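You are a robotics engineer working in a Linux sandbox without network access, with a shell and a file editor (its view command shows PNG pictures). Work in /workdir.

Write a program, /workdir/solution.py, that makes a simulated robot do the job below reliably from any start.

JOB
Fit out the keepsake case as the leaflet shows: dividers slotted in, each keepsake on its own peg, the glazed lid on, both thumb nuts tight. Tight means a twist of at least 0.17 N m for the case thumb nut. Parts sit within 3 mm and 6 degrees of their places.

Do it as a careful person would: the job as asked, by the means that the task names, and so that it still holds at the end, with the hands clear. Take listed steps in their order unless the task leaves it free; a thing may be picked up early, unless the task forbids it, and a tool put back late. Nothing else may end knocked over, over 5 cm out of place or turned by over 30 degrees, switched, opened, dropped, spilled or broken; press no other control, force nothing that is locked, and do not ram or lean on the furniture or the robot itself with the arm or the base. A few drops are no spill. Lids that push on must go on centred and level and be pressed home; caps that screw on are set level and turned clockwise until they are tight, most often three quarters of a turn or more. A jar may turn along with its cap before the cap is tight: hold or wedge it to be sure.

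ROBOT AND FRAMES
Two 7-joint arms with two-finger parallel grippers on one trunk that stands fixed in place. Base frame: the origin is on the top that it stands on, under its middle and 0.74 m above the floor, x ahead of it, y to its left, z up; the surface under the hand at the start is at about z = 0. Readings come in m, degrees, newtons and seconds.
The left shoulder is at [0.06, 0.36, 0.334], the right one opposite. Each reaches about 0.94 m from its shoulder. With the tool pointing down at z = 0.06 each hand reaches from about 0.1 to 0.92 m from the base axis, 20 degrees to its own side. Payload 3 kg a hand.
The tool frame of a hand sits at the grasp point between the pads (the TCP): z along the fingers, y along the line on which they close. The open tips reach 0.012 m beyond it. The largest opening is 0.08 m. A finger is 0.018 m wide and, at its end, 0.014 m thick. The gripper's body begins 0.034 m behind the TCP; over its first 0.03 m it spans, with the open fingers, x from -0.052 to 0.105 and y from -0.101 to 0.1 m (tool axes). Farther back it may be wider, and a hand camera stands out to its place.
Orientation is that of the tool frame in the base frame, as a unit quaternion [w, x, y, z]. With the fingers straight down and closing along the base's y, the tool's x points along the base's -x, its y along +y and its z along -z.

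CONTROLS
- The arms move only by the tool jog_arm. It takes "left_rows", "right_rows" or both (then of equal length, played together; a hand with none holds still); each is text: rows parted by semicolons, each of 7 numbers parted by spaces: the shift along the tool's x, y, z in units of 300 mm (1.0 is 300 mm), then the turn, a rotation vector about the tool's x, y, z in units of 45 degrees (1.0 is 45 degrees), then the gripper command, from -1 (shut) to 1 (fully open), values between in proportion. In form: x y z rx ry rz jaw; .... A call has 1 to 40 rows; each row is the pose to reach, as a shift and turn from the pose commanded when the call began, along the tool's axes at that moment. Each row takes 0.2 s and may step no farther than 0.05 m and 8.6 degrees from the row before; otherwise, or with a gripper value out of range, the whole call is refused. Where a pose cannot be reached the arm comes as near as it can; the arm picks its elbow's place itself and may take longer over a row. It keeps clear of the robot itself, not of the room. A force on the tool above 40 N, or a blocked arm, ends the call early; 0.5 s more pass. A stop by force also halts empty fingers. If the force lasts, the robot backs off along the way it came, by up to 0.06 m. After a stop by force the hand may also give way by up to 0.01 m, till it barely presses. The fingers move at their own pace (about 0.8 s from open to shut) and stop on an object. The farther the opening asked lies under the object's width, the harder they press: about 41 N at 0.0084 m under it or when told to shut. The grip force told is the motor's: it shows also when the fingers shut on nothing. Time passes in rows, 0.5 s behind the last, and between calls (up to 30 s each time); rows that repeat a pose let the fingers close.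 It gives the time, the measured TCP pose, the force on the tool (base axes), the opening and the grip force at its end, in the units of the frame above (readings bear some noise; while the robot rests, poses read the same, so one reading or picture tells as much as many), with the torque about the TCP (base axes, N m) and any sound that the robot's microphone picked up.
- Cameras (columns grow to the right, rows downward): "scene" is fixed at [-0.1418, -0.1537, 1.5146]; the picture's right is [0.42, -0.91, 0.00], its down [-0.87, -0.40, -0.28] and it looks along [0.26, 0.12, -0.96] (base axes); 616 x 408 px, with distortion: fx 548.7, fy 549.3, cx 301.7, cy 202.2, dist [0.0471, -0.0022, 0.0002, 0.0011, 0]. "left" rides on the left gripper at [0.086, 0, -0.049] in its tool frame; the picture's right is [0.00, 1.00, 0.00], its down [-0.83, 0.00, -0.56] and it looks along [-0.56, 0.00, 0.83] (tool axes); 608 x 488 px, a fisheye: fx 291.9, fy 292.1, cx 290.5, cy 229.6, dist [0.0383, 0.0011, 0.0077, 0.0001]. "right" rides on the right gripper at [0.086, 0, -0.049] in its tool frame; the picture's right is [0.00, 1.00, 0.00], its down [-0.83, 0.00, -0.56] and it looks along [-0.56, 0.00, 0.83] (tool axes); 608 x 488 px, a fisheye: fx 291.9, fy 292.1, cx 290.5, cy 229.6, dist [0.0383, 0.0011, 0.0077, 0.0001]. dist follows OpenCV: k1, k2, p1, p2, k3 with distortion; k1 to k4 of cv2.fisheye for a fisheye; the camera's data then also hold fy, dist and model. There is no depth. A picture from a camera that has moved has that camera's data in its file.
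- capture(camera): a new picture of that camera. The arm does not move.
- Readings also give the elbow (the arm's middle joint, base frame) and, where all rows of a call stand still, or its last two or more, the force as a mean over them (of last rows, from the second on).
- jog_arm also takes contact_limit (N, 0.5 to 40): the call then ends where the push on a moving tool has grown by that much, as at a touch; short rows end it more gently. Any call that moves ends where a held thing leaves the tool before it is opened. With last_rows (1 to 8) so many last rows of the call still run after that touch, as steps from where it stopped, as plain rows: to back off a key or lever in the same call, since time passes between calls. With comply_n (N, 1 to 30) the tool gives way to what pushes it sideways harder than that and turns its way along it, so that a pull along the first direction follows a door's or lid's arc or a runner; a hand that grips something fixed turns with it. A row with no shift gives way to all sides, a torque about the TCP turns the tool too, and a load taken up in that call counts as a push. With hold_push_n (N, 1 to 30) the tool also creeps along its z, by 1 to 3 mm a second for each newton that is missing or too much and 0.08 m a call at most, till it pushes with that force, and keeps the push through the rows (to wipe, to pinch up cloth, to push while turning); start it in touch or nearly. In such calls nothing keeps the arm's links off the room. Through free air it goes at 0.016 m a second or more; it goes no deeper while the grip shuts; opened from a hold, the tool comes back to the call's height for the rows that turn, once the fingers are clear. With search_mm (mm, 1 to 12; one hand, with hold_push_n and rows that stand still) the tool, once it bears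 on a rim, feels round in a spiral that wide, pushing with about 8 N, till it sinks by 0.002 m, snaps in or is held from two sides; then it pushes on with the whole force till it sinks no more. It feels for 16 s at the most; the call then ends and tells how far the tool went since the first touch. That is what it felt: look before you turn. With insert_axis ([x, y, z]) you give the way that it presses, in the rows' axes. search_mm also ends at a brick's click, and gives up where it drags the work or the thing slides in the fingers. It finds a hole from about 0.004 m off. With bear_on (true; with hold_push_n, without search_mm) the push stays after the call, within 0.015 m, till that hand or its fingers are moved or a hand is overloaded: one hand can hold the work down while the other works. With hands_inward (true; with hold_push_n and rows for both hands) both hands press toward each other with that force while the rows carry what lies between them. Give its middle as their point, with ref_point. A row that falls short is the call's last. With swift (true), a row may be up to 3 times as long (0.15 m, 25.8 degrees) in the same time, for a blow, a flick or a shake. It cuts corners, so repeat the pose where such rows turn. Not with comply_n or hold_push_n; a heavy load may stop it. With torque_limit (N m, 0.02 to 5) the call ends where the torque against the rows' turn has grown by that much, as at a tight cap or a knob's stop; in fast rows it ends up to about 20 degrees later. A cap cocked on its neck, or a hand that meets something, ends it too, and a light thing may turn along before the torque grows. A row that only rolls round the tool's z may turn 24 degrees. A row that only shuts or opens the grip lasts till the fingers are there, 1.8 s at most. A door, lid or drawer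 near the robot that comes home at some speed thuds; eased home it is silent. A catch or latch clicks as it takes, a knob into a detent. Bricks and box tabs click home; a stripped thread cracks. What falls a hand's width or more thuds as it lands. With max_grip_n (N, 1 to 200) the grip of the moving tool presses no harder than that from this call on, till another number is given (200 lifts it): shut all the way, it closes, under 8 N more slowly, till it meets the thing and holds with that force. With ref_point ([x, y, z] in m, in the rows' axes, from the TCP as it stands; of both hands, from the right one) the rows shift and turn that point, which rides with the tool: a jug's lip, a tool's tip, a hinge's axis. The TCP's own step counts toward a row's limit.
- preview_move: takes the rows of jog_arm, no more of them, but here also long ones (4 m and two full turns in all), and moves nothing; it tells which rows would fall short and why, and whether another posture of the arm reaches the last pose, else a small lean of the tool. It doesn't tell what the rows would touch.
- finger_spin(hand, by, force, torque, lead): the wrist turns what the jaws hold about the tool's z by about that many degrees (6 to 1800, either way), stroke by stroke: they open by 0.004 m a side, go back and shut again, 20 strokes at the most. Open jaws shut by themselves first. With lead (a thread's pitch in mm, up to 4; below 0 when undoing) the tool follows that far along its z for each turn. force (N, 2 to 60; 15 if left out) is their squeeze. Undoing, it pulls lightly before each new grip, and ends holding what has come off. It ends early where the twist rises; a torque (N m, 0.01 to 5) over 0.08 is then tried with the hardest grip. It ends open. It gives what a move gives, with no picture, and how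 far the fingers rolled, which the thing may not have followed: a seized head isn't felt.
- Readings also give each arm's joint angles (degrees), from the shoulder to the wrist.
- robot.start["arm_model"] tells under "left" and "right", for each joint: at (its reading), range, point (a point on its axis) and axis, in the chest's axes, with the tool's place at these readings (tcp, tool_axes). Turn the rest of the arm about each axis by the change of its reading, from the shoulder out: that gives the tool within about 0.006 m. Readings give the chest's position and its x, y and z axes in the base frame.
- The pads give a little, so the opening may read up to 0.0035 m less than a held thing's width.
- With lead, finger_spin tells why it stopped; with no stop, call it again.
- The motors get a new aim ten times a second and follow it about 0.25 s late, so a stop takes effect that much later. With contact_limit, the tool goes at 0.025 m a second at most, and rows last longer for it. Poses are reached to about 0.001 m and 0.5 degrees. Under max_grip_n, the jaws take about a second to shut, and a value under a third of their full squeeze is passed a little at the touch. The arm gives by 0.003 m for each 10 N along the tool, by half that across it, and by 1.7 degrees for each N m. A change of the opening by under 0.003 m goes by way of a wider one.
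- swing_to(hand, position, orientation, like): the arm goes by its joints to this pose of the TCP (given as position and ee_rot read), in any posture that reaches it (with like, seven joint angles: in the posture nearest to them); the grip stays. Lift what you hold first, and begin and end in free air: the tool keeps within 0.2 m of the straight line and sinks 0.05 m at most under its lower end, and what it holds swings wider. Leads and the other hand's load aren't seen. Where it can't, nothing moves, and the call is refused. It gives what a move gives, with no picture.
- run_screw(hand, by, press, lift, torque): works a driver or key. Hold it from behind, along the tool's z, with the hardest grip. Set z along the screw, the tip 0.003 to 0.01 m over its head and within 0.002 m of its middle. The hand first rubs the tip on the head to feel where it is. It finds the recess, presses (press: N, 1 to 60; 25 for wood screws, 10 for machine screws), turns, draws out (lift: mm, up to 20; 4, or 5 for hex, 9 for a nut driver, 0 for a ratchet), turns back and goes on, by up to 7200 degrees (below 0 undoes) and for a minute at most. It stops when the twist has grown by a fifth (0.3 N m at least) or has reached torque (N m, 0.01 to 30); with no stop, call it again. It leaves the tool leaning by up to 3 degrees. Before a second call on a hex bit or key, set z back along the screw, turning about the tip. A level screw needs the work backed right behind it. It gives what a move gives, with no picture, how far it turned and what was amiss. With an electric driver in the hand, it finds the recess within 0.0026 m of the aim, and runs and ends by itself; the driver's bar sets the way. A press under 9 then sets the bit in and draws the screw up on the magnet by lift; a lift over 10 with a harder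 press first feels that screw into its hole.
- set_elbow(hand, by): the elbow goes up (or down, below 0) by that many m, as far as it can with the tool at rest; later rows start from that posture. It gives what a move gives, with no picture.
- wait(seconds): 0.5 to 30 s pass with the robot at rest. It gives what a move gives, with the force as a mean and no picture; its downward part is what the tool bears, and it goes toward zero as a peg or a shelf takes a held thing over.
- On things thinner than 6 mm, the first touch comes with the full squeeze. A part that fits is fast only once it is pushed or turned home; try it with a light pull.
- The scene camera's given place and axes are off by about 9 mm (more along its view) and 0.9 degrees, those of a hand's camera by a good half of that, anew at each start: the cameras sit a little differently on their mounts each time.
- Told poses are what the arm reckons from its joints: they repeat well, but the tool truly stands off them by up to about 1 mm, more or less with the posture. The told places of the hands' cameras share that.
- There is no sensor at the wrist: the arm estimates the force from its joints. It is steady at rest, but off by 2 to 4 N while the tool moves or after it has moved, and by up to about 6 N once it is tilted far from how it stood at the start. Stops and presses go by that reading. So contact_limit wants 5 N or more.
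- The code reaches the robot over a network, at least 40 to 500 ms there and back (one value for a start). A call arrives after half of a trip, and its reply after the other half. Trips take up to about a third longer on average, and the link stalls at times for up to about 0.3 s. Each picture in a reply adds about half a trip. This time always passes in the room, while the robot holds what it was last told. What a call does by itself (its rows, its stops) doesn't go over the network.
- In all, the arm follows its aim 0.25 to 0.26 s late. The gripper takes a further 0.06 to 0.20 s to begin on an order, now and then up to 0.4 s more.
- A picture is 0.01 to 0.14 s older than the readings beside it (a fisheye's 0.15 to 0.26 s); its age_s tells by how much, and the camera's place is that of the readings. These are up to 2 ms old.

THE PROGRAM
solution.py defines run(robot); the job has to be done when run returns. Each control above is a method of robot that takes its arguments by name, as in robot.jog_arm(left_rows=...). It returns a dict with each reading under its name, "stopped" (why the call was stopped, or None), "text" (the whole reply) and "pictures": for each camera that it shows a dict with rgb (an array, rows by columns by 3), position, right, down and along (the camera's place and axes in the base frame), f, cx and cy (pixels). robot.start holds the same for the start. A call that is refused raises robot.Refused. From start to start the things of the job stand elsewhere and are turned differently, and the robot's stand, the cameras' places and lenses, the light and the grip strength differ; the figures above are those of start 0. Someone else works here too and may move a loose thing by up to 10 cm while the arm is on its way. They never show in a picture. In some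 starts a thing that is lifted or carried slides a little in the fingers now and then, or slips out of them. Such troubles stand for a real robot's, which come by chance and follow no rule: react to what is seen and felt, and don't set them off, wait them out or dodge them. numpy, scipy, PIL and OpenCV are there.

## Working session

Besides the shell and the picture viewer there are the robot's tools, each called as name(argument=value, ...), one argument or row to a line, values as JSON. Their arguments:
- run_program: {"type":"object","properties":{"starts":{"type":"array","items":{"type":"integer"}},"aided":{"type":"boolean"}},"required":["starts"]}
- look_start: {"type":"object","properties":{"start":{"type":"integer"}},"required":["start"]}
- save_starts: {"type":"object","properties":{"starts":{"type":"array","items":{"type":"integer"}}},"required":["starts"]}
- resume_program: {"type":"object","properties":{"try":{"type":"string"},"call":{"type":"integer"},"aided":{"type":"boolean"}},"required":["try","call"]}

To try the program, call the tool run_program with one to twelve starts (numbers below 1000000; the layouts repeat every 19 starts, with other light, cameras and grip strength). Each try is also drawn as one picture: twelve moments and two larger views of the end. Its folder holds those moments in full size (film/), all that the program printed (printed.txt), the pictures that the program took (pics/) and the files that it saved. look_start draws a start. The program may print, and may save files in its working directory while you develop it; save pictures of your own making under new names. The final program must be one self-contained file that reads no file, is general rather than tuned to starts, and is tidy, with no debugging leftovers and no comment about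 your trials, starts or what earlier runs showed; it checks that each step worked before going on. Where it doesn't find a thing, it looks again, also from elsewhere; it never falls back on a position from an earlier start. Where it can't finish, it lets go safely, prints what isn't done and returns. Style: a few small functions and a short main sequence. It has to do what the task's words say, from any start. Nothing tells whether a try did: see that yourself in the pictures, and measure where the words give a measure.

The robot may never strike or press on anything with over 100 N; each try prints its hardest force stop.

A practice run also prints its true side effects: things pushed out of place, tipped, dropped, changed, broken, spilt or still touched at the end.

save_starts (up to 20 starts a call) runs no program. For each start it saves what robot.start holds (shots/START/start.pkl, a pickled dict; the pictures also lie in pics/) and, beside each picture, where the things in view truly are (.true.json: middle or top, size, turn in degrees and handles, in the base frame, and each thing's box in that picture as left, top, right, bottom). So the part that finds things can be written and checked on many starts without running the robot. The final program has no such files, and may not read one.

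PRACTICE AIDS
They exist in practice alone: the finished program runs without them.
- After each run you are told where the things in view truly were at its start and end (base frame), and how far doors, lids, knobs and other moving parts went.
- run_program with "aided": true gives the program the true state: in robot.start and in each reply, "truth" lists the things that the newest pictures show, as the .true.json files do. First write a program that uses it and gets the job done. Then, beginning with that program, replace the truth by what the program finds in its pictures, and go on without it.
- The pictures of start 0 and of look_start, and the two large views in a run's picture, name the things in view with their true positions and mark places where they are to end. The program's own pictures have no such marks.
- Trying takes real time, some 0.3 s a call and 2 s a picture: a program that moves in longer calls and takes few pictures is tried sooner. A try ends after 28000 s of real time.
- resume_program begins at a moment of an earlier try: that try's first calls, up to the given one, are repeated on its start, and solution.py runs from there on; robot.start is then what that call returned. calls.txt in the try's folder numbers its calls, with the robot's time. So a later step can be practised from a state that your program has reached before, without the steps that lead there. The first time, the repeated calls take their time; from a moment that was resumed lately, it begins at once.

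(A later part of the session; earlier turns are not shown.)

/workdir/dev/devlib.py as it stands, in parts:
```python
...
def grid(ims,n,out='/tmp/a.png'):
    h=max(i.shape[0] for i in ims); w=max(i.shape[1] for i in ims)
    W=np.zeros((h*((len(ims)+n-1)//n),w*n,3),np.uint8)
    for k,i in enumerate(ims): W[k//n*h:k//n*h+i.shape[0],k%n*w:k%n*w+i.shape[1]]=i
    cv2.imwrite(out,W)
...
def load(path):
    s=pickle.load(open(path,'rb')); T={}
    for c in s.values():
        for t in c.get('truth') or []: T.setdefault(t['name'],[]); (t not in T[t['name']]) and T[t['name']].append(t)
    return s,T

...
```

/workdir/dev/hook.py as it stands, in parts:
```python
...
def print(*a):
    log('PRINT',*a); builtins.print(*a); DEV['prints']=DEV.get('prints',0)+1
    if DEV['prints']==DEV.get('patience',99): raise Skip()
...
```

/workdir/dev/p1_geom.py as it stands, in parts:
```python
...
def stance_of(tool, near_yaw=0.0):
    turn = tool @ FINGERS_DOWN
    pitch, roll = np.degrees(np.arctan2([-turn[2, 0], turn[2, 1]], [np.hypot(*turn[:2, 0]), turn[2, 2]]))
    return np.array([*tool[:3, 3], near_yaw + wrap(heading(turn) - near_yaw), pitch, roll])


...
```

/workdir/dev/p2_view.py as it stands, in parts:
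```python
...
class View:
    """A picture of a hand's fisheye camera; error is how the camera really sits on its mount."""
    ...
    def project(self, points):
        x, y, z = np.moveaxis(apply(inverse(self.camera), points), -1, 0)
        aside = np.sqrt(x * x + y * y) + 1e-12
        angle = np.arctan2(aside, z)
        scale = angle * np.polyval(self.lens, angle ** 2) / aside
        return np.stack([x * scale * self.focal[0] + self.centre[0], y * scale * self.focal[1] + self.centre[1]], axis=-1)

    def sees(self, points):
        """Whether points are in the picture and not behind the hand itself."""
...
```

View /workdir/runs/035_start1008/film.png

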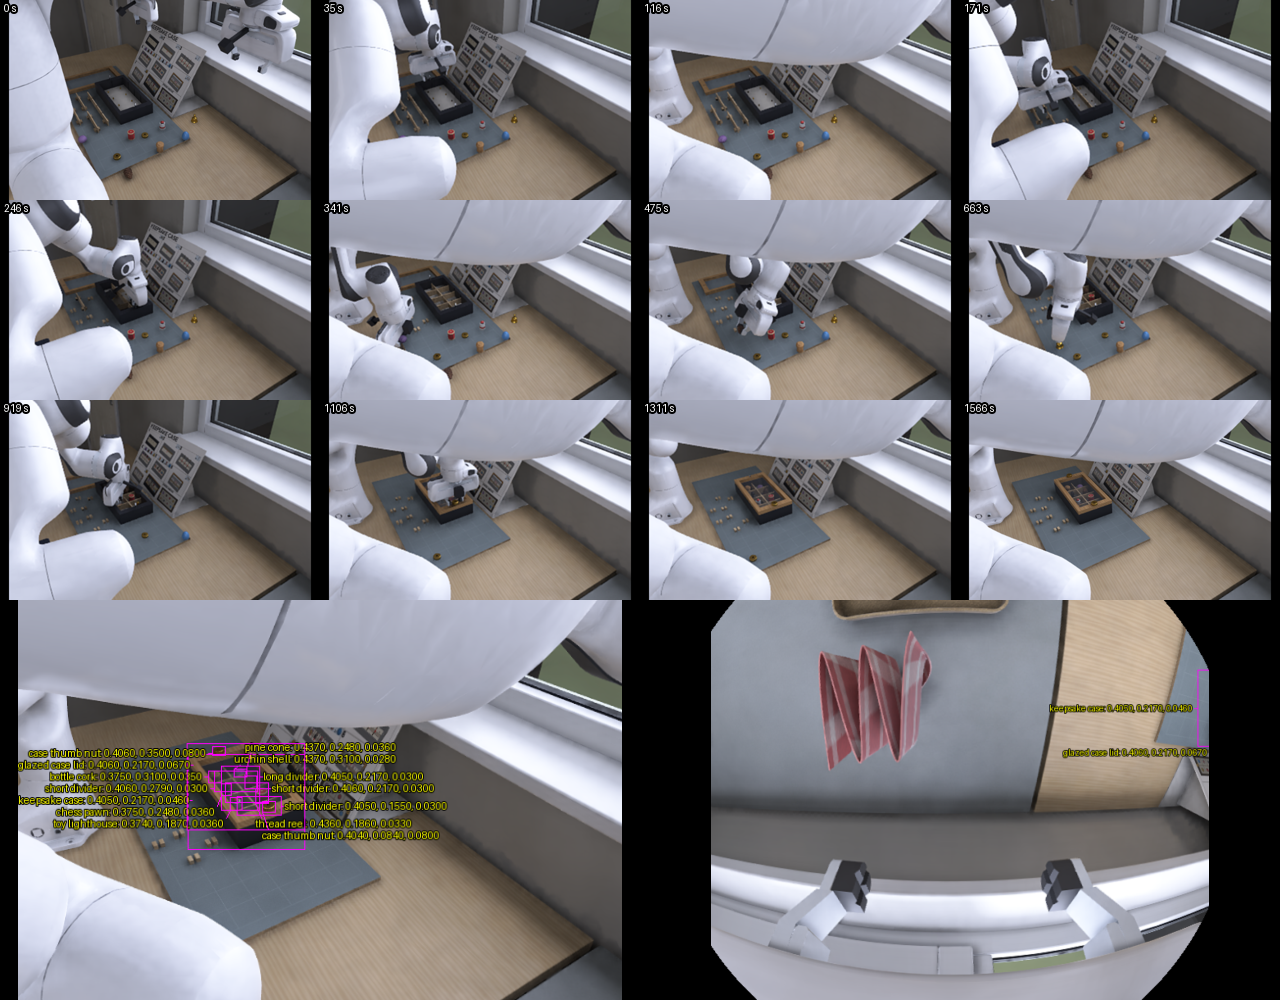

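```bash
cd /workdir/runs/035_start1008; sed -n '755,774p' calls.txt | tr '\n' ';'; echo; sed -n '483,526p' calls.txt | tr '\n' ';'; ls pics | sed -n '/^81[0-9]/p;/^82[0-9]/p' | tr '\n' ' '
```

```text
755 1269.0 s capture;756 1270.7 s jog_arm;757 1271.7 s wait;758 1271.8 s capture;759 1274.3 s jog_arm;760 1275.3 s wait;761 1275.4 s capture;762 1276.5 s jog_arm;763 1278.1 s jog_arm;764 1279.3 s jog_arm;765 1280.7 s jog_arm;766 1281.8 s jog_arm;767 1283.0 s wait;768 1283.8 s jog_arm;769 1283.9 s preview_move;770 1291.7 s jog_arm;771 1292.7 s wait;772 1292.8 s capture;773 1292.9 s preview_move;774 1295.5 s jog_arm;
483 757.4 s jog_arm;484 758.5 s wait;485 758.6 s capture;486 766.4 s jog_arm;487 767.3 s swing_to;488 767.4 s preview_move;489 767.5 s preview_move;490 767.6 s preview_move;491 767.7 s preview_move;492 767.9 s preview_move;493 768.0 s preview_move;494 768.1 s preview_move;495 768.2 s preview_move;496 768.3 s preview_move;497 768.4 s preview_move;498 768.5 s preview_move;499 768.6 s preview_move;500 768.7 s preview_move;501 768.8 s preview_move;502 769.0 s preview_move;503 769.1 s preview_move;504 769.2 s preview_move;505 769.3 s preview_move;506 769.4 s preview_move;507 769.6 s preview_move;508 769.7 s preview_move;509 769.8 s preview_move;510 769.9 s preview_move;511 770.0 s preview_move;512 770.1 s preview_move;513 770.2 s preview_move;514 770.3 s preview_move;515 770.4 s preview_move;516 770.5 s preview_move;517 770.7 s preview_move;518 771.7 s wait;519 773.1 s jog_arm;520 773.4 s preview_move;521 782.0 s jog_arm;522 784.3 s jog_arm;523 785.3 s wait;524 785.4 s capture;525 785.8 s preview_move;526 786.0 s preview_move;811_left.json 811_left.png 814_left.json 814_left.png 825_left.json 825_left.png 829_left.json 829_left.png 
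```

run_program(
  starts=[1019,1020,1021,1022,1023,1024,1025,52004,52007,52010,52015,52019],
)

```text
start 1019: the program ran to its end; ended at 1433 s after 597 calls; force stops 0; side effects: none; picture: runs/036_start1019/film.png
truly, at the start (base frame, m): keepsake case middle [0.407, 0.115, 0.046], turned -90.0 degrees; long divider middle [0.289, 0.115, 0.022], turned -90.0 degrees; short divider middle [0.242, 0.195, 0.022], turned -90.0 degrees; short divider middle [0.242, 0.035, 0.022], turned -90.0 degrees; short divider middle [0.197, 0.115, 0.022], turned -90.0 degrees; urchin shell middle [0.537, -0.131, 0.011], turned -94.0 degrees; pine cone middle [0.079, -0.126, 0.019], turned -177.0 degrees; thread reel middle [0.131, -0.063, 0.016], turned -50.0 degrees; table bell middle [0.366, -0.317, 0.018], turned -103.0 degrees; bottle cork middle [0.452, -0.091, 0.027], turned -137.0 degrees; chess pawn middle [0.144, 0.134, 0.019], turned 142.0 degrees; toy lighthouse middle [0.219, -0.223, 0.028], turned -176.0 degrees; painted egg middle [0.47, -0.162, 0.026], turned 107.0 degrees; glazed case lid middle [0.339, 0.475, 0.016], turned -162.0 degrees; case thumb nut middle [0.511, -0.232, 0.014], turned 49.0 degrees; case thumb nut middle [0.221, -0.061, 0.014], turned -173.0 degrees
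truly, at the end (base frame, m): keepsake case middle [0.402, 0.115, 0.046], turned -90.0 degrees; long divider middle [0.403, 0.115, 0.03], turned -90.0 degrees; short divider middle [0.403, 0.115, 0.03], turned 0.0 degrees; short divider middle [0.402, 0.177, 0.03], turned 0.0 degrees; short divider middle [0.403, 0.053, 0.03], turned -180.0 degrees; urchin shell middle [0.433, 0.208, 0.028], turned -141.0 degrees; pine cone middle [0.434, 0.147, 0.036], turned -72.0 degrees; thread reel middle [0.434, 0.084, 0.033], turned 71.0 degrees; table bell middle [0.434, 0.022, 0.035], turned -87.0 degrees; bottle cork middle [0.371, 0.207, 0.035], turned 118.0 degrees; chess pawn middle [0.372, 0.146, 0.036], turned 67.0 degrees; toy lighthouse middle [0.372, 0.083, 0.036], turned -101.0 degrees; painted egg middle [0.372, 0.022, 0.034], turned 156.0 degrees; glazed case lid middle [0.403, 0.115, 0.067], turned 90.0 degrees; case thumb nut middle [0.403, -0.018, 0.08], turned 53.0 degrees; case thumb nut middle [0.402, 0.248, 0.08], turned -167.0 degrees
The case is fitted out.

start 1020: the program ran to its end; ended at 1413 s after 678 calls; force stops 0; side effects: none; picture: runs/036_start1020/film.png
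truly, at the start (base frame, m): keepsake case middle [0.407, 0.165, 0.046], turned -90.0 degrees; long divider middle [0.289, 0.165, 0.022], turned -90.0 degrees; short divider middle [0.242, 0.245, 0.022], turned -90.0 degrees; short divider middle [0.242, 0.085, 0.022], turned -90.0 degrees; short divider middle [0.197, 0.165, 0.022], turned -90.0 degrees; urchin shell middle [0.18, -0.008, 0.02], turned 90.0 degrees; pine cone middle [0.059, 0.061, 0.019], turned -43.0 degrees; thread reel middle [0.348, -0.054, 0.025], turned 9.0 degrees; table bell middle [0.515, -0.114, 0.027], turned 95.0 degrees; bottle cork middle [0.466, -0.008, 0.027], turned 96.0 degrees; chess pawn middle [0.2, -0.154, 0.028], turned 45.0 degrees; toy lighthouse middle [0.249, -0.218, 0.019], turned 138.0 degrees; painted egg middle [0.123, 0.111, 0.017], turned 7.0 degrees; glazed case lid middle [0.294, 0.449, 0.017], turned 173.0 degrees; case thumb nut middle [0.102, 0.249, 0.005], turned -17.0 degrees; case thumb nut middle [0.166, -0.217, 0.005], turned 144.0 degrees
truly, at the end (base frame, m): keepsake case middle [0.403, 0.164, 0.046], turned -92.0 degrees; long divider middle [0.404, 0.164, 0.03], turned -92.0 degrees; short divider middle [0.403, 0.165, 0.03], turned -2.0 degrees; short divider middle [0.405, 0.227, 0.03], turned -2.0 degrees; short divider middle [0.402, 0.102, 0.03], turned 178.0 degrees; urchin shell middle [0.436, 0.256, 0.028], turned 177.0 degrees; pine cone middle [0.435, 0.195, 0.036], turned -165.0 degrees; thread reel middle [0.434, 0.132, 0.033], turned 98.0 degrees; table bell middle [0.432, 0.071, 0.035], turned 94.0 degrees; bottle cork middle [0.375, 0.258, 0.035], turned 109.0 degrees; chess pawn middle [0.373, 0.197, 0.036], turned 89.0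 degrees; toy lighthouse middle [0.371, 0.134, 0.036], turned -133.0 degrees; painted egg middle [0.369, 0.073, 0.034], turned -25.0 degrees; glazed case lid middle [0.403, 0.165, 0.067], turned 88.0 degrees; case thumb nut middle [0.407, 0.297, 0.08], turned -29.0 degrees; case thumb nut middle [0.399, 0.031, 0.08], turned 151.0 degrees
The case is fitted out.

start 1021: the program ran to its end; ended at 1457 s after 580 calls; force stops 0; side effects: none; picture: runs/036_start1021/film.png
truly, at the start (base frame, m): keepsake case middle [0.404, 0.172, 0.046], turned 81.0 degrees; long divider middle [0.289, 0.215, 0.022], turned -90.0 degrees; short divider middle [0.242, 0.295, 0.022], turned -90.0 degrees; short divider middle [0.242, 0.135, 0.022], turned -90.0 degrees; short divider middle [0.197, 0.215, 0.022], turned -90.0 degrees; pine cone middle [0.416, -0.061, 0.028], turned -42.0 degrees; thread reel middle [0.258, -0.176, 0.016], turned -29.0 degrees; table bell middle [0.382, -0.166, 0.018], turned 90.0 degrees; bottle cork middle [0.53, -0.15, 0.018], turned -26.0 degrees; toy lighthouse middle [0.431, -0.009, 0.028], turned 179.0 degrees; painted egg middle [0.187, -0.132, 0.026], turned 94.0 degrees; glazed case lid middle [0.302, 0.529, 0.017], turned 130.0 degrees; case thumb nut middle [0.208, 0.077, 0.014], turned 12.0 degrees; case thumb nut middle [0.338, -0.052, 0.014], turned 105.0 degrees; keepsake leaflet middle [0.63, 0.215, 0.133], turned -90.0 degrees
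truly, at the end (base frame, m): keepsake case middle [0.401, 0.169, 0.046], turned 82.0 degrees; long divider middle [0.401, 0.17, 0.03], turned -98.0 degrees; short divider middle [0.392, 0.108, 0.03], turned -8.0 degrees; short divider middle [0.409, 0.231, 0.03], turned -8.0 degrees; short divider middle [0.401, 0.17, 0.03], turned -8.0 degrees; urchin shell middle [0.444, 0.257, 0.028], turned -65.0 degrees; pine cone middle [0.435, 0.195, 0.036], turned 40.0 degrees; thread reel middle [0.427, 0.134, 0.033], turned -7.0 degrees; table bell middle [0.418, 0.073, 0.035], turned 126.0 degrees; bottle cork middle [0.384, 0.266, 0.035], turned 25.0 degrees; chess pawn middle [0.374, 0.204, 0.036], turned 71.0 degrees; toy lighthouse middle [0.365, 0.143, 0.036], turned -145.0 degrees; painted egg middle [0.357, 0.081, 0.034], turned 160.0 degrees; glazed case lid middle [0.4, 0.169, 0.067], turned 82.0 degrees; case thumb nut middle [0.382, 0.037, 0.08], turned 64.0 degrees; case thumb nut middle [0.419, 0.301, 0.08], turned 127.0 degrees
The case is fitted out.

start 1022: the program ran to its end; ended at 1692 s after 832 calls; force stops 0; side effects: none; picture: runs/036_start1022/film.png
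truly, at the start (base frame, m): keepsake case middle [0.357, 0.065, 0.046], turned -90.0 degrees; long divider middle [0.239, 0.065, 0.022], turned -90.0 degrees; short divider middle [0.192, 0.145, 0.022], turned -90.0 degrees; short divider middle [0.192, -0.015, 0.022], turned -90.0 degrees; short divider middle [0.147, 0.065, 0.022], turned -90.0 degrees; urchin shell middle [0.267, -0.154, 0.02], turned -15.0 degrees; pine cone middle [0.204, -0.317, 0.011], turned -15.0 degrees; thread reel middle [0.132, -0.249, 0.025], turned -1.0 degrees; table bell middle [0.423, -0.353, 0.018], turned -163.0 degrees; bottle cork middle [0.359, -0.271, 0.027], turned -170.0 degrees; chess pawn middle [0.052, -0.08, 0.019], turned 139.0 degrees; toy lighthouse middle [0.338, -0.209, 0.028], turned 21.0 degrees; painted egg middle [0.522, -0.259, 0.017], turned -50.0 degrees; glazed case lid middle [0.264, 0.41, 0.017], turned -58.0 degrees; case thumb nut middle [0.316, -0.325, 0.005], turned 125.0 degrees; case thumb nut middle [0.077, 0.196, 0.005], turned 146.0 degrees
truly, at the end (base frame, m): keepsake case middle [0.352, 0.066, 0.046], turned -91.0 degrees; long divider middle [0.353, 0.066, 0.03], turned -91.0 degrees; short divider middle [0.352, 0.004, 0.03], turned -1.0 degrees; short divider middle [0.353, 0.066, 0.03], turned -1.0 degrees; short divider middle [0.353, 0.128, 0.03], turned -1.0 degrees; urchin shell middle [0.384, 0.158, 0.028], turned 13.0 degrees; pine cone middle [0.383, 0.097, 0.036], turned -125.0 degrees; thread reel middle [0.383, 0.034, 0.033], turned 45.0 degrees; table bell middle [0.383, -0.027, 0.035], turned -78.0 degrees; bottle cork middle [0.323, 0.16, 0.035], turned -126.0 degrees; chess pawn middle [0.322, 0.097, 0.036],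 turned 79.0 degrees; toy lighthouse middle [0.321, 0.035, 0.036], turned 6.0 degrees; painted egg middle [0.32, -0.026, 0.034], turned 39.0 degrees; glazed case lid middle [0.353, 0.066, 0.067], turned -91.0 degrees; case thumb nut middle [0.354, 0.199, 0.08], turned 141.0 degrees; case thumb nut middle [0.351, -0.067, 0.08], turned 107.0 degrees
table bell: it is not where it was
The case is fitted out.

start 1023: the program ran to its end; ended at 1192 s after 592 calls; force stops 0; side effects: none; picture: runs/036_start1023/film.png
truly, at the start (base frame, m): keepsake case middle [0.432, 0.086, 0.046], turned 96.0 degrees; long divider middle [0.289, 0.115, 0.022], turned -90.0 degrees; short divider middle [0.242, 0.195, 0.022], turned -90.0 degrees; short divider middle [0.242, 0.035, 0.022], turned -90.0 degrees; short divider middle [0.197, 0.115, 0.022], turned -90.0 degrees; urchin shell middle [0.605, -0.175, 0.011], turned 12.0 degrees; pine cone middle [0.297, -0.092, 0.028], turned -93.0 degrees; thread reel middle [0.299, -0.14, 0.025], turned -104.0 degrees; table bell middle [0.206, -0.283, 0.018], turned 103.0 degrees; bottle cork middle [0.263, -0.261, 0.018], turned 164.0 degrees; chess pawn middle [0.457, -0.178, 0.028], turned 10.0 degrees; toy lighthouse middle [0.363, -0.229, 0.028], turned -107.0 degrees; painted egg middle [0.194, -0.005, 0.026], turned -24.0 degrees; glazed case lid middle [0.36, 0.429, 0.017], turned 34.0 degrees; case thumb nut middle [0.221, -0.208, 0.014], turned 136.0 degrees; keepsake leaflet middle [0.63, 0.115, 0.133], turned -90.0 degrees
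truly, at the end (base frame, m): keepsake case middle [0.426, 0.093, 0.046], turned 97.0 degrees; long divider middle [0.426, 0.093, 0.03], turned -83.0 degrees; short divider middle [0.433, 0.031, 0.03], turned -173.0 degrees; short divider middle [0.419, 0.154, 0.03], turned 7.0 degrees; short divider middle [0.426, 0.093, 0.03], turned -173.0 degrees; urchin shell middle [0.445, 0.189, 0.028], turned 108.0 degrees; pine cone middle [0.453, 0.127, 0.036], turned -107.0 degrees; thread reel middle [0.46, 0.067, 0.033], turned -158.0 degrees; table bell middle [0.468, 0.004, 0.035], turned 171.0 degrees; bottle cork middle [0.384, 0.182, 0.035], turned 140.0 degrees; chess pawn middle [0.392, 0.121, 0.036], turned 45.0 degrees; toy lighthouse middle [0.399, 0.059, 0.036], turned -131.0 degrees; painted egg middle [0.405, -0.003, 0.034], turned 120.0 degrees; glazed case lid middle [0.426, 0.093, 0.067], turned -83.0 degrees; case thumb nut middle [0.441, -0.039, 0.08], turned -180.0 degrees; case thumb nut middle [0.41, 0.225, 0.08], turned 166.0 degrees
pine cone: it is not where it was
The case is fitted out.

start 1024: the program ran to its end; ended at 2293 s after 1024 calls; force stops 0; side effects: none; picture: runs/036_start1024/film.png
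truly, at the start (base frame, m): keepsake case middle [0.407, 0.215, 0.046], turned -90.0 degrees; long divider middle [0.289, 0.215, 0.022], turned -90.0 degrees; short divider middle [0.242, 0.295, 0.022], turned -90.0 degrees; short divider middle [0.242, 0.135, 0.022], turned -90.0 degrees; short divider middle [0.197, 0.215, 0.022], turned -90.0 degrees; urchin shell middle [0.211, 0.033, 0.02], turned -127.0 degrees; pine cone middle [0.078, -0.054, 0.019], turned 75.0 degrees; thread reel middle [0.114, 0.103, 0.016], turned -144.0 degrees; table bell middle [0.42, -0.131, 0.027], turned 170.0 degrees; bottle cork middle [0.577, -0.054, 0.018], turned -99.0 degrees; chess pawn middle [0.226, -0.161, 0.019], turned -105.0 degrees; toy lighthouse middle [0.55, -0.088, 0.011], turned -86.0 degrees; painted egg middle [0.101, 0.205, 0.017], turned 174.0 degrees; glazed case lid middle [0.346, 0.559, 0.017], turned -48.0 degrees; case thumb nut middle [0.21, -0.113, 0.014], turned 2.0 degrees; keepsake leaflet middle [0.63, 0.215, 0.133], turned -90.0 degrees
truly, at the end (base frame, m): keepsake case middle [0.403, 0.212, 0.046], turned -91.0 degrees; long divider middle [0.404, 0.212, 0.03], turned -91.0 degrees; short divider middle [0.404, 0.212, 0.03], turned -1.0 degrees; short divider middle [0.405, 0.274, 0.03], turned -1.0 degrees; short divider middle [0.403, 0.151, 0.03], turned -1.0 degrees; urchin shell middle [0.436, 0.305, 0.028], turned -82.0 degrees; pine cone middle [0.434, 0.243, 0.036], turned 74.0 degrees; thread reel middle [0.434, 0.181, 0.033], turned 170.0 degrees; table bell middle [0.433, 0.119, 0.035], turned -175.0 degrees; bottle cork middle [0.374, 0.305, 0.035], turned -10.0 degrees; chess pawn middle [0.373, 0.244, 0.036], turned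 -91.0 degrees; toy lighthouse middle [0.372, 0.182, 0.036], turned 125.0 degrees; painted egg middle [0.371, 0.12, 0.034], turned 172.0 degrees; glazed case lid middle [0.404, 0.212, 0.067], turned -91.0 degrees; case thumb nut middle [0.401, 0.079, 0.08], turned 10.0 degrees
toy lighthouse: it slipped out of the fingers
thumb nut: the right hand did not get through
Stopped: the thumb nut could not be put in its place
Not done: thumb nut

start 1025: the program ran to its end; ended at 2016 s after 1000 calls; force stops 0; side effects: none; picture: runs/036_start1025/film.png
truly, at the start (base frame, m): keepsake case middle [0.407, 0.015, 0.046], turned -90.0 degrees; long divider middle [0.289, 0.015, 0.022], turned -90.0 degrees; short divider middle [0.242, 0.095, 0.022], turned -90.0 degrees; short divider middle [0.242, -0.065, 0.022], turned -90.0 degrees; short divider middle [0.197, 0.015, 0.022], turned -90.0 degrees; urchin shell middle [0.397, -0.173, 0.02], turned 55.0 degrees; pine cone middle [0.536, -0.261, 0.019], turned -138.0 degrees; thread reel middle [0.503, -0.171, 0.025], turned -41.0 degrees; table bell middle [0.474, -0.321, 0.027], turned 122.0 degrees; bottle cork middle [0.24, -0.214, 0.027], turned 128.0 degrees; chess pawn middle [0.108, -0.04, 0.019], turned 151.0 degrees; toy lighthouse middle [0.254, -0.384, 0.019], turned -68.0 degrees; painted egg middle [0.219, -0.158, 0.026], turned 116.0 degrees; glazed case lid middle [0.356, 0.344, 0.017], turned -6.0 degrees; case thumb nut middle [0.097, -0.185, 0.005], turned 57.0 degrees; case thumb nut middle [0.091, -0.116, 0.005], turned -68.0 degrees
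truly, at the end (base frame, m): keepsake case middle [0.402, 0.014, 0.046], turned -90.0 degrees; long divider middle [0.402, 0.014, 0.03], turned -90.0 degrees; short divider middle [0.402, 0.076, 0.03], turned 180.0 degrees; short divider middle [0.402, 0.013, 0.03], turned 0.0 degrees; short divider middle [0.401, -0.048, 0.03], turned 180.0 degrees; urchin shell middle [0.433, 0.106, 0.028], turned 69.0 degrees; pine cone middle [0.433, 0.045, 0.036], turned -51.0 degrees; thread reel middle [0.433, -0.017, 0.033], turned -41.0 degrees; table bell middle [0.432, -0.08, 0.035], turned 153.0 degrees; bottle cork middle [0.372, 0.107, 0.035], turned 80.0 degrees; chess pawn middle [0.371, 0.045, 0.036], turned -121.0 degrees; toy lighthouse middle [0.371, -0.018, 0.036], turned -54.0 degrees; painted egg middle [0.37, -0.079, 0.034], turned 176.0 degrees; glazed case lid middle [0.402, 0.014, 0.067], turned -90.0 degrees; case thumb nut middle [0.401, -0.119, 0.08], turned 60.0 degrees; case thumb nut middle [0.013, -0.053, 0.005], turned -63.0 degrees
thumb nut: it is not where it was
thumb nut: no hand finds room to get there
No look from there: no hand finds room to get there
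thumb nut: no hand finds room to get there
No look from there: no hand finds room to get there
thumb nut: no hand finds room to get there
No look from there: no hand finds room to get there
No look from there: no hand finds room to get there
No look from there: no hand finds room to get there
thumb nut: no hand finds room to get there
Stopped: the thumb nut could not be put in its place
Not done: thumb nut

start 52004: the program ran to its end; ended at 1808 s after 812 calls; force stops 0; side effects: none; picture: runs/036_start52004/film.png
truly, at the start (base frame, m): keepsake case middle [0.407, 0.215, 0.046], turned -90.0 degrees; long divider middle [0.289, 0.215, 0.022], turned -90.0 degrees; short divider middle [0.242, 0.295, 0.022], turned -90.0 degrees; short divider middle [0.242, 0.135, 0.022], turned -90.0 degrees; short divider middle [0.197, 0.215, 0.022], turned -90.0 degrees; urchin shell middle [0.177, 0.061, 0.02], turned -147.0 degrees; pine cone middle [0.256, -0.163, 0.011], turned -4.0 degrees; thread reel middle [0.336, -0.019, 0.025], turned -112.0 degrees; table bell middle [0.601, -0.055, 0.018], turned 38.0 degrees; bottle cork middle [0.394, -0.127, 0.027], turned -153.0 degrees; toy lighthouse middle [0.462, -0.033, 0.028], turned 38.0 degrees; painted egg middle [0.503, -0.128, 0.026], turned 119.0 degrees; glazed case lid middle [0.347, 0.475, 0.017], turned 0.0 degrees; case thumb nut middle [0.383, -0.037, 0.014], turned 80.0 degrees; case thumb nut middle [0.252, -0.08, 0.014], turned -105.0 degrees; keepsake leaflet middle [0.63, 0.215, 0.133], turned -90.0 degrees
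truly, at the end (base frame, m): keepsake case middle [0.402, 0.211, 0.046], turned -91.0 degrees; long divider middle [0.402, 0.211, 0.03], turned -91.0 degrees; short divider middle [0.402, 0.211, 0.03], turned -1.0 degrees; short divider middle [0.403, 0.273, 0.03], turned -1.0 degrees; short divider middle [0.401, 0.149, 0.03], turned -1.0 degrees; urchin shell middle [0.434, 0.304, 0.028], turned -148.0 degrees; pine cone middle [0.434, 0.241, 0.036], turned 100.0 degrees; thread reel middle [0.432, 0.18, 0.033], turned -55.0 degrees; table bell middle [0.432, 0.118, 0.035], turned 73.0 degrees; bottle cork middle [0.373, 0.305, 0.035], turned 10.0 degrees; chess pawn middle [0.372, 0.242, 0.036], turned 86.0 degrees; toy lighthouse middle [0.371, 0.181, 0.036], turned 98.0 degrees; painted egg middle [0.37, 0.119, 0.034], turned 161.0 degrees; glazed case lid middle [0.402, 0.211, 0.067], turned -91.0 degrees; case thumb nut middle [0.404, 0.344, 0.08], turned 129.0 degrees; case thumb nut middle [0.4, 0.078, 0.08], turned -100.0 degrees
chess pawn: no hand finds room to get there
The case is fitted out.

start 52007: the program ran to its end; ended at 1619 s after 801 calls; force stops 0; side effects: none; picture: runs/036_start52007/film.png
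truly, at the start (base frame, m): keepsake case middle [0.4, 0.118, 0.046], turned -90.0 degrees; long divider middle [0.282, 0.117, 0.022], turned -90.0 degrees; short divider middle [0.235, 0.197, 0.022], turned -90.0 degrees; short divider middle [0.236, 0.037, 0.022], turned -90.0 degrees; short divider middle [0.19, 0.117, 0.022], turned -90.0 degrees; urchin shell middle [0.288, -0.12, 0.02], turned -24.0 degrees; pine cone middle [0.226, -0.246, 0.019], turned 101.0 degrees; thread reel middle [0.609, -0.151, 0.016], turned -86.0 degrees; table bell middle [0.267, -0.19, 0.027], turned -67.0 degrees; bottle cork middle [0.497, -0.197, 0.027], turned 5.0 degrees; chess pawn middle [0.126, -0.012, 0.01], turned 109.0 degrees; toy lighthouse middle [0.29, -0.268, 0.011], turned 178.0 degrees; painted egg middle [0.378, -0.262, 0.017], turned -126.0 degrees; glazed case lid middle [0.288, 0.401, 0.017], turned -167.0 degrees; case thumb nut middle [0.089, 0.159, 0.005], turned -177.0 degrees; case thumb nut middle [0.091, -0.114, 0.005], turned 21.0 degrees
truly, at the end (base frame, m): keepsake case middle [0.392, 0.119, 0.046], turned -90.0 degrees; long divider middle [0.392, 0.118, 0.03], turned -90.0 degrees; short divider middle [0.392, 0.119, 0.03], turned 0.0 degrees; short divider middle [0.392, 0.057, 0.03], turned 180.0 degrees; short divider middle [0.392, 0.18, 0.03], turned 0.0 degrees; urchin shell middle [0.423, 0.211, 0.028], turned 79.0 degrees; pine cone middle [0.423, 0.149, 0.036], turned -109.0 degrees; thread reel middle [0.423, 0.087, 0.033], turned 21.0 degrees; table bell middle [0.423, 0.025, 0.035], turned -67.0 degrees; bottle cork middle [0.36, 0.212, 0.035], turned 50.0 degrees; chess pawn middle [0.361, 0.15, 0.036], turned 159.0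 degrees; toy lighthouse middle [0.36, 0.087, 0.036], turned -62.0 degrees; painted egg middle [0.361, 0.026, 0.034], turned -54.0 degrees; glazed case lid middle [0.392, 0.118, 0.067], turned 90.0 degrees; case thumb nut middle [0.392, 0.252, 0.08], turned 116.0 degrees; case thumb nut middle [0.391, -0.014, 0.08], turned 16.0 degrees
The case is fitted out.

start 52010: the program ran to its end; ended at 1753 s after 823 calls; force stops 0; side effects: none; picture: runs/036_start52010/film.png
truly, at the start (base frame, m): keepsake case middle [0.407, 0.215, 0.046], turned -90.0 degrees; long divider middle [0.289, 0.215, 0.022], turned -90.0 degrees; short divider middle [0.242, 0.295, 0.022], turned -90.0 degrees; short divider middle [0.242, 0.135, 0.022], turned -90.0 degrees; short divider middle [0.197, 0.215, 0.022], turned -90.0 degrees; urchin shell middle [0.589, -0.084, 0.011], turned -168.0 degrees; pine cone middle [0.265, -0.128, 0.028], turned 176.0 degrees; thread reel middle [0.127, -0.027, 0.013], turned -101.0 degrees; table bell middle [0.247, -0.172, 0.018], turned -100.0 degrees; bottle cork middle [0.185, -0.133, 0.027], turned -91.0 degrees; chess pawn middle [0.22, 0.035, 0.028], turned 51.0 degrees; toy lighthouse middle [0.515, -0.119, 0.028], turned 159.0 degrees; painted egg middle [0.152, 0.25, 0.017], turned -76.0 degrees; glazed case lid middle [0.386, 0.544, 0.017], turned -64.0 degrees; case thumb nut middle [0.118, -0.113, 0.005], turned -60.0 degrees; case thumb nut middle [0.09, 0.214, 0.005], turned -16.0 degrees
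truly, at the end (base frame, m): keepsake case middle [0.398, 0.222, 0.046], turned -90.0 degrees; long divider middle [0.398, 0.222, 0.03], turned -90.0 degrees; short divider middle [0.398, 0.16, 0.03], turned 0.0 degrees; short divider middle [0.397, 0.284, 0.03], turned 0.0 degrees; short divider middle [0.397, 0.222, 0.03], turned 0.0 degrees; urchin shell middle [0.428, 0.315, 0.028], turned -168.0 degrees; pine cone middle [0.428, 0.253, 0.036], turned 112.0 degrees; thread reel middle [0.428, 0.191, 0.033], turned -93.0 degrees; table bell middle [0.429, 0.129, 0.035], turned -101.0 degrees; bottle cork middle [0.366, 0.315, 0.035], turned 14.0 degrees; chess pawn middle [0.366, 0.253, 0.036], turned 65.0 degrees; toy lighthouse middle [0.366, 0.19, 0.036], turned -171.0 degrees; painted egg middle [0.367, 0.129, 0.034], turned -92.0 degrees; glazed case lid middle [0.398, 0.222, 0.067], turned -90.0 degrees; case thumb nut middle [0.398, 0.089, 0.08], turned -64.0 degrees; case thumb nut middle [0.397, 0.355, 0.08], turned -10.0 degrees
pine cone: it does not show in the fingers as it should
The case is fitted out.

start 52015: the program ran to its end; ended at 1324 s after 598 calls; force stops 0; side effects: none; picture: runs/036_start52015/film.png
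truly, at the start (base frame, m): keepsake case middle [0.407, 0.115, 0.046], turned -90.0 degrees; long divider middle [0.289, 0.115, 0.022], turned -90.0 degrees; short divider middle [0.242, 0.195, 0.022], turned -90.0 degrees; short divider middle [0.242, 0.035, 0.022], turned -90.0 degrees; short divider middle [0.197, 0.115, 0.022], turned -90.0 degrees; urchin shell middle [0.537, -0.131, 0.011], turned -94.0 degrees; thread reel middle [0.131, -0.063, 0.016], turned -50.0 degrees; table bell middle [0.366, -0.317, 0.018], turned -103.0 degrees; bottle cork middle [0.452, -0.091, 0.027], turned -137.0 degrees; chess pawn middle [0.144, 0.134, 0.019], turned 142.0 degrees; toy lighthouse middle [0.219, -0.223, 0.028], turned -176.0 degrees; painted egg middle [0.47, -0.162, 0.026], turned 107.0 degrees; glazed case lid middle [0.339, 0.475, 0.016], turned -162.0 degrees; case thumb nut middle [0.511, -0.232, 0.014], turned 49.0 degrees; case thumb nut middle [0.221, -0.061, 0.014], turned -173.0 degrees; keepsake leaflet middle [0.63, 0.115, 0.133], turned -90.0 degrees
truly, at the end (base frame, m): keepsake case middle [0.404, 0.113, 0.046], turned -90.0 degrees; long divider middle [0.404, 0.114, 0.03], turned -90.0 degrees; short divider middle [0.404, 0.175, 0.03], turned -180.0 degrees; short divider middle [0.404, 0.114, 0.03], turned 0.0 degrees; short divider middle [0.404, 0.051, 0.03], turned 0.0 degrees; pine cone middle [0.435, 0.144, 0.036], turned -72.0 degrees; thread reel middle [0.435, 0.082, 0.033], turned 116.0 degrees; bottle cork middle [0.373, 0.206, 0.035], turned 119.0 degrees; chess pawn middle [0.373, 0.144, 0.036], turned 68.0 degrees; toy lighthouse middle [0.373, 0.083, 0.036], turned -85.0 degrees; glazed case lid middle [0.405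, 0.114, 0.067], turned 90.0 degrees; case thumb nut middle [0.404, -0.02, 0.08], turned 50.0 degrees; case thumb nut middle [0.404, 0.246, 0.08], turned -167.0 degrees
The case is fitted out.

start 52019: the program ran to its end; ended at 1234 s after 569 calls; force stops 0; side effects: none; picture: runs/036_start52019/film.png
truly, at the start (base frame, m): keepsake case middle [0.432, 0.086, 0.046], turned 96.0 degrees; long divider middle [0.289, 0.115, 0.022], turned -90.0 degrees; short divider middle [0.242, 0.195, 0.022], turned -90.0 degrees; short divider middle [0.242, 0.035, 0.022], turned -90.0 degrees; short divider middle [0.197, 0.115, 0.022], turned -90.0 degrees; urchin shell middle [0.605, -0.175, 0.011], turned 12.0 degrees; pine cone middle [0.297, -0.092, 0.028], turned -93.0 degrees; thread reel middle [0.299, -0.14, 0.025], turned -104.0 degrees; table bell middle [0.205, -0.283, 0.018], turned 103.0 degrees; bottle cork middle [0.263, -0.261, 0.018], turned 164.0 degrees; chess pawn middle [0.457, -0.178, 0.028], turned 10.0 degrees; toy lighthouse middle [0.363, -0.229, 0.028], turned -107.0 degrees; painted egg middle [0.194, -0.005, 0.026], turned -24.0 degrees; glazed case lid middle [0.36, 0.429, 0.017], turned 34.0 degrees; case thumb nut middle [0.092, -0.059, 0.005], turned -135.0 degrees; case thumb nut middle [0.221, -0.208, 0.014], turned 136.0 degrees
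truly, at the end (base frame, m): keepsake case middle [0.425, 0.096, 0.046], turned 96.0 degrees; long divider middle [0.426, 0.096, 0.03], turned -84.0 degrees; short divider middle [0.419, 0.158, 0.03], turned 6.0 degrees; short divider middle [0.432, 0.035, 0.03], turned -174.0 degrees; short divider middle [0.426, 0.096, 0.03], turned -174.0 degrees; urchin shell middle [0.446, 0.192, 0.028], turned 108.0 degrees; pine cone middle [0.452, 0.131, 0.036], turned -146.0 degrees; thread reel middle [0.46, 0.069, 0.033], turned 173.0 degrees; table bell middle [0.467, 0.007, 0.035], turned 170.0 degrees; bottle cork middle [0.384, 0.185, 0.035], turned -130.0 degrees; chess pawn middle [0.391, 0.124, 0.036], turned 46.0 degrees; toy lighthouse middle [0.398, 0.062, 0.036], turned -117.0 degrees; painted egg middle [0.405, 0.001, 0.034], turned 119.0 degrees; glazed case lid middle [0.426, 0.096, 0.067], turned -84.0 degrees; case thumb nut middle [0.44, -0.036, 0.08], turned -170.0 degrees; case thumb nut middle [0.411, 0.228, 0.08], turned 162.0 degrees
The case is fitted out.
```

```bash
cd /workdir
cat > dev/lp.py <<'E'
"""lp.py RUN N : last N pictures of a tidy run with tool stances"""
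from devlib import *
def pics(run):
    d=f'{D}/../runs/{run}'
    fs=sorted(glob.glob(d+'/pics/*.png'),key=lambda f:int(os.path.basename(f).split('_')[0]))
    caps=[l.split() for l in open(d+'/calls.txt') if 'capture' in l]
    return list(zip([f for f in fs if not os.path.basename(f).startswith('000')],caps))
def pview(f,mount=np.eye(4),gap=.08):
    j=json.load(open(f[:-4]+'.json')); j['rgb']=cv2.imread(f)[...,::-1]; return View(j,gap,mount)
if __name__=='__main__':
    for f,c in pics(sys.argv[1])[-int(sys.argv[2]):]:
        v=pview(f); print(os.path.basename(f)[:-4],'#'+c[0],c[1],np.round(stance_of(v.tool)*[1e3,1e3,1e3,1,1,1]).astype(int).tolist(),end='; ')
E
cd dev; python lp.py 036_start1024 75; echo; python - <<'E'
import json
d=json.load(open('/workdir/shots/17/pics/000_scene.true.json')); ts=d if isinstance(d,list) else d['things']
print([t['centre'] for t in ts if 'nut' in t['name']])
E
grep -h -A25 '===== thumb' ../runs/*_start74/log.txt | grep 'approach\|TROUBLE\|=====' | cut -c1-200
```

```text
752_left #694 1456.1 [419, 151, 300, 0, 25, 0]; 757_left #698 1461.2 [299, 1, 301, -10, 35, 0]; 761_left #702 1474.3 [360, 550, 240, 30, 25, 0]; 765_left #706 1481.0 [519, 481, 240, 0, 0, 0]; 769_left #710 1487.2 [420, 221, 220, -30, 25, 0]; 773_left #714 1493.9 [200, 81, 220, -80, 15, 0]; 779_right #720 1508.7 [540, -280, 221, 45, 0, 0]; 783_right #724 1515.3 [401, -299, 221, 0, 25, 0]; 787_right #728 1521.3 [420, 0, 221, 30, 25, 0]; 791_right #732 1528.2 [200, -80, 220, 80, 15, 0]; 800_left #740 1559.6 [208, -113, 136, -120, 0, 0]; 803_left #743 1563.9 [210, -113, 64, -120, 0, 0]; 806_left #746 1569.1 [210, -113, 25, -120, 0, 0]; 816_left #756 1584.3 [407, 80, 107, -90, 0, 0]; 821_left #761 1619.4 [407, 80, 96, -90, 0, 0]; 826_left #765 1687.2 [404, 80, 94, 89,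 0, -1]; 830_left #769 1757.4 [402, 79, 91, -117, -1, -1]; 835_left #773 1797.3 [401, 78, 92, 123, -1, 0]; 842_left #780 1808.1 [401, 79, 155, 123, 0, 0]; 848_left #786 1827.6 [440, 450, 300, 0, 25, 0]; 852_left #790 1833.4 [421, 150, 301, 0, 25, 0]; 856_left #794 1838.6 [301, 0, 301, -10, 35, 0]; 862_right #800 1854.6 [491, -170, 300, 0, 25, 0]; 866_right #804 1859.8 [300, -80, 300, 10, 35, 0]; 870_right #808 1864.7 [301, 120, 299, 10, 35, 0]; 874_right #812 1875.9 [539, -279, 220, 45, 0, 0]; 878_right #816 1883.0 [399, -300, 220, 0, 25, 0]; 882_right #820 1889.2 [420, 0, 219, 30, 25, 0]; 887_right #824 1896.0 [201, -80, 220, 80, 15, 0]; 893_left #830 1909.8 [359, 550, 241, 30, 25, 0]; 897_left #834 1915.8 [520, 481, 240, 0, 0, 0]; 901_left #838 1921.3 [420, 220, 221, -30, 25, 0]; 905_left #842 1928.1 [201, 80, 221, -80, 15, 0]; 909_left #846 1943.7 [440, 449, 300, 0, 25, 0]; 913_left #850 1949.2 [420, 150, 300, 0, 25, 0]; 917_left #854 1954.6 [300, 0, 301, -10, 35, 0]; 923_right #860 1970.2 [485, -170, 298, 0, 25, 0]; 927_right #864 1975.7 [299, -82, 300, 10, 35, 0]; 931_right #868 1981.7 [299, 119, 300, 10, 35, 0]; 936_right #872 1991.9 [541, -280, 221, 45, 0, 0]; 940_right #876 1998.4 [401, -301, 220, 0, 25, 0]; 944_right #880 2004.5 [419, -1, 220, 30, 25, 0]; 948_right #884 2011.1 [200, -81, 220, 80, 15, 0]; 954_left #890 2024.7 [360, 551, 240, 30, 25, 0]; 958_left #894 2030.5 [520, 480, 240, 0, 0, 0]; 962_left #898 2036.1 [420, 221, 220, -30, 25, 0]; 966_left #902 2042.7 [199, 81, 219, -80, 15, 0]; 970_left #906 2057.6 [440, 450, 301, 0, 25, 0]; 974_left #910 2063.4 [419, 150, 299, 0, 25, 0]; 978_left #914 2068.6 [299, 0, 299, -10, 35, 0]; 984_right #920 2084.2 [491, -170, 300, 0, 25, 0]; 988_right #924 2089.5 [301, -81, 301, 10, 35, 0]; 992_right #928 2094.5 [301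, 120, 301, 10, 35, 0]; 997_right #932 2105.8 [540, -279, 220, 45, 0, 0]; 1001_right #936 2113.0 [400, -300, 219, 0, 25, 0]; 1005_right #940 2119.0 [420, 0, 221, 30, 25, 0]; 1009_right #944 2125.8 [200, -80, 220, 80, 15, 0]; 1015_left #950 2139.4 [359, 550, 241, 30, 25, 0]; 1019_left #954 2145.3 [519, 480, 240, 0, 0, 0]; 1023_left #958 2151.0 [420, 220, 221, -30, 25, 0]; 1027_left #962 2157.7 [200, 80, 220, -80, 15, 0]; 1031_left #966 2172.9 [439, 450, 301, 0, 25, 0]; 1035_left #970 2178.5 [419, 150, 300, 0, 25, 0]; 1039_left #974 2184.0 [299, 1, 300, -10, 35, 0]; 1045_right #980 2202.0 [489, -170, 299, 0, 25, 0]; 1049_right #984 2207.0 [299, -81, 299, 10, 35, -1]; 1054_right #988 2212.2 [301, 119, 300, 10, 35, 0]; 1058_right #992 2223.0 [540, -280, 220, 45, 0, 0]; 1062_right #996 2229.4 [400, -299, 220, 0, 25, 0]; 1066_right #1000 2236.2 [420, -1, 221, 30, 25, 0]; 1070_right #1004 2243.0 [200, -80, 220, 80, 15, 0]; 1076_left #1010 2256.5 [360, 550, 240, 30, 25, 0]; 1080_left #1014 2262.4 [520, 481, 241, 0, 0, 0]; 1084_left #1018 2268.8 [421, 220, 220, -30, 25, 0]; 1088_left #1022 2275.6 [201, 80, 220, -80, 15, 0]; 
[[0.21, -0.113, 0.014]]
#544 t815 ===== thumb nut cpu 90
#556 t839 jog_arm  None ['right hand out of reach, approached as far as the arm can: row 4 (row 4: joint 1, 2 at its end (1 is at the shoulder); short by 0.015 m and 3.0 degrees)'] 
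#556 t839 approach TROUBLE the right hand did not get through 
#556 t839 take TROUBLE the right hand did not get through 
#577 t887 approach right [58.1, 71.1, 16.6, 225.0, -30.0, 0.0] direct False | 
#611 t939 approach right [318.7, 1.6, 24.1, 45.0, 0.0, -0.0] direct True | 
#655 t1264 ===== thumb nut cpu 114
#661 t1283 approach left [210.2, -112.1, 23.8, -120.0, 0.0, -0.0] direct True | 
```

```bash
cd /workdir/dev; python lp.py 036_start1024 96 | cut -c1-1500; echo; sed -n '655,692p' ../runs/036_start1024/calls.txt | tr '\n' ';'; python - <<'E'
from lp import *
ps=pics('036_start1024')
# crops round the nut's known place (58,71) in the first survey and in later ones
ims=[]
for f,c in ps[:16]+ps[-24:]:
    v=pview(f); p=np.array([[.058,.071,.005]])
    if v.sees(p)[0]:
        q=v.project(p)[0]; im=cv2.getRectSubPix(np.uint8(v.image[...,::-1]),(150,150),tuple(q)); im=cv2.resize(im,(300,300),interpolation=cv2.INTER_CUBIC)[::-1,::-1].copy()
        cv2.putText(im,os.path.basename(f)[:-4]+' t'+c[1],(3,13),0,.45,(0,255,255),1); ims.append(im)
grid(ims,5)
E
```

```text
606_right #552 1150.6 [280, -57, 40, 90, 0, 0]; 616_right #562 1166.1 [376, 182, 97, 135, 0, 0]; 625_right #570 1182.7 [376, 182, 111, 135, 0, 0]; 630_right #575 1189.2 [101, 204, 135, 135, 0, 0]; 633_right #578 1193.8 [101, 204, 65, 135, 0, 0]; 636_right #581 1199.0 [102, 204, 25, 135, 0, 0]; 646_right #591 1215.2 [376, 121, 93, 135, 0, 3]; 654_right #599 1231.5 [379, 124, 107, 135, 0, 4]; 663_left #607 1255.8 [394, 603, 137, -49, 0, 0]; 666_left #610 1260.4 [395, 604, 66, -48, 0, 0]; 669_left #613 1265.7 [395, 604, 27, -48, 0, 0]; 679_left #623 1281.6 [472, 214, 109, -89, 0, 0]; 688_left #632 1303.0 [471, 214, 114, -90, 0, -1]; 698_left #641 1327.8 [473, 212, 143, -90, 2, -1]; 716_right #658 1384.5 [59, 93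, 70, 90, 20, 0]; 721_right #663 1393.9 [112, 69, 90, -180, -32, 0]; 725_right #667 1400.6 [69, 84, 73, -120, -15, 0]; 733_right #675 1422.3 [490, -170, 300, 0, 25, 0]; 737_right #679 1427.5 [300, -80, 299, 10, 35, 0]; 741_right #683 1432.8 [300, 120, 300, 10, 35, 0]; 748_left #690 1450.6 [439, 451, 300, 0, 25, 0]; 752_left #694 1456.1 [419, 151, 300, 0, 25, 0]; 757_left #698 1461.2 [299, 1, 301, -10, 35, 0]; 761_left #702 1474.3 [360, 550, 240, 30, 25, 0]; 765_left #706 1481.0 [519, 481, 240, 0, 0, 0]; 769_left #710 1487.2 [420, 221, 220, -30, 25, 0]; 773_left #714 1493.9 [200, 81, 220, -80, 15, 0]; 779_right #720 1508.7 [540, -280, 221, 45, 0, 0]; 783_right #724 1515.3 [401, -299, 221, 0, 25, 0]; 787_right #728 1521.3 [420, 0, 221, 30, 25, 0]; 791_right #732 1528.2 [200,

655 1379.4 s jog_arm;656 1382.5 s jog_arm;657 1384.0 s wait;658 1384.5 s capture;659 1385.5 s preview_move;660 1386.2 s preview_move;661 1391.9 s jog_arm;662 1393.4 s wait;663 1393.9 s capture;664 1394.8 s preview_move;665 1398.5 s jog_arm;666 1400.1 s wait;667 1400.6 s capture;668 1402.2 s preview_move;669 1411.3 s jog_arm;670 1414.0 s jog_arm;671 1416.1 s swing_to;672 1416.6 s preview_move;673 1420.2 s jog_arm;674 1421.8 s wait;675 1422.3 s capture;676 1423.1 s preview_move;677 1425.4 s jog_arm;678 1426.9 s wait;679 1427.5 s capture;680 1428.3 s preview_move;681 1430.7 s jog_arm;682 1432.2 s wait;683 1432.8 s capture;684 1442.2 s jog_arm;685 1444.5 s jog_arm;686 1445.8 s swing_to;687 1446.3 s preview_move;688 1448.5 s jog_arm;689 1450.0 s wait;690 1450.6 s capture;691 1451.3 s preview_move;692 1453.9 s jog_arm;
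```

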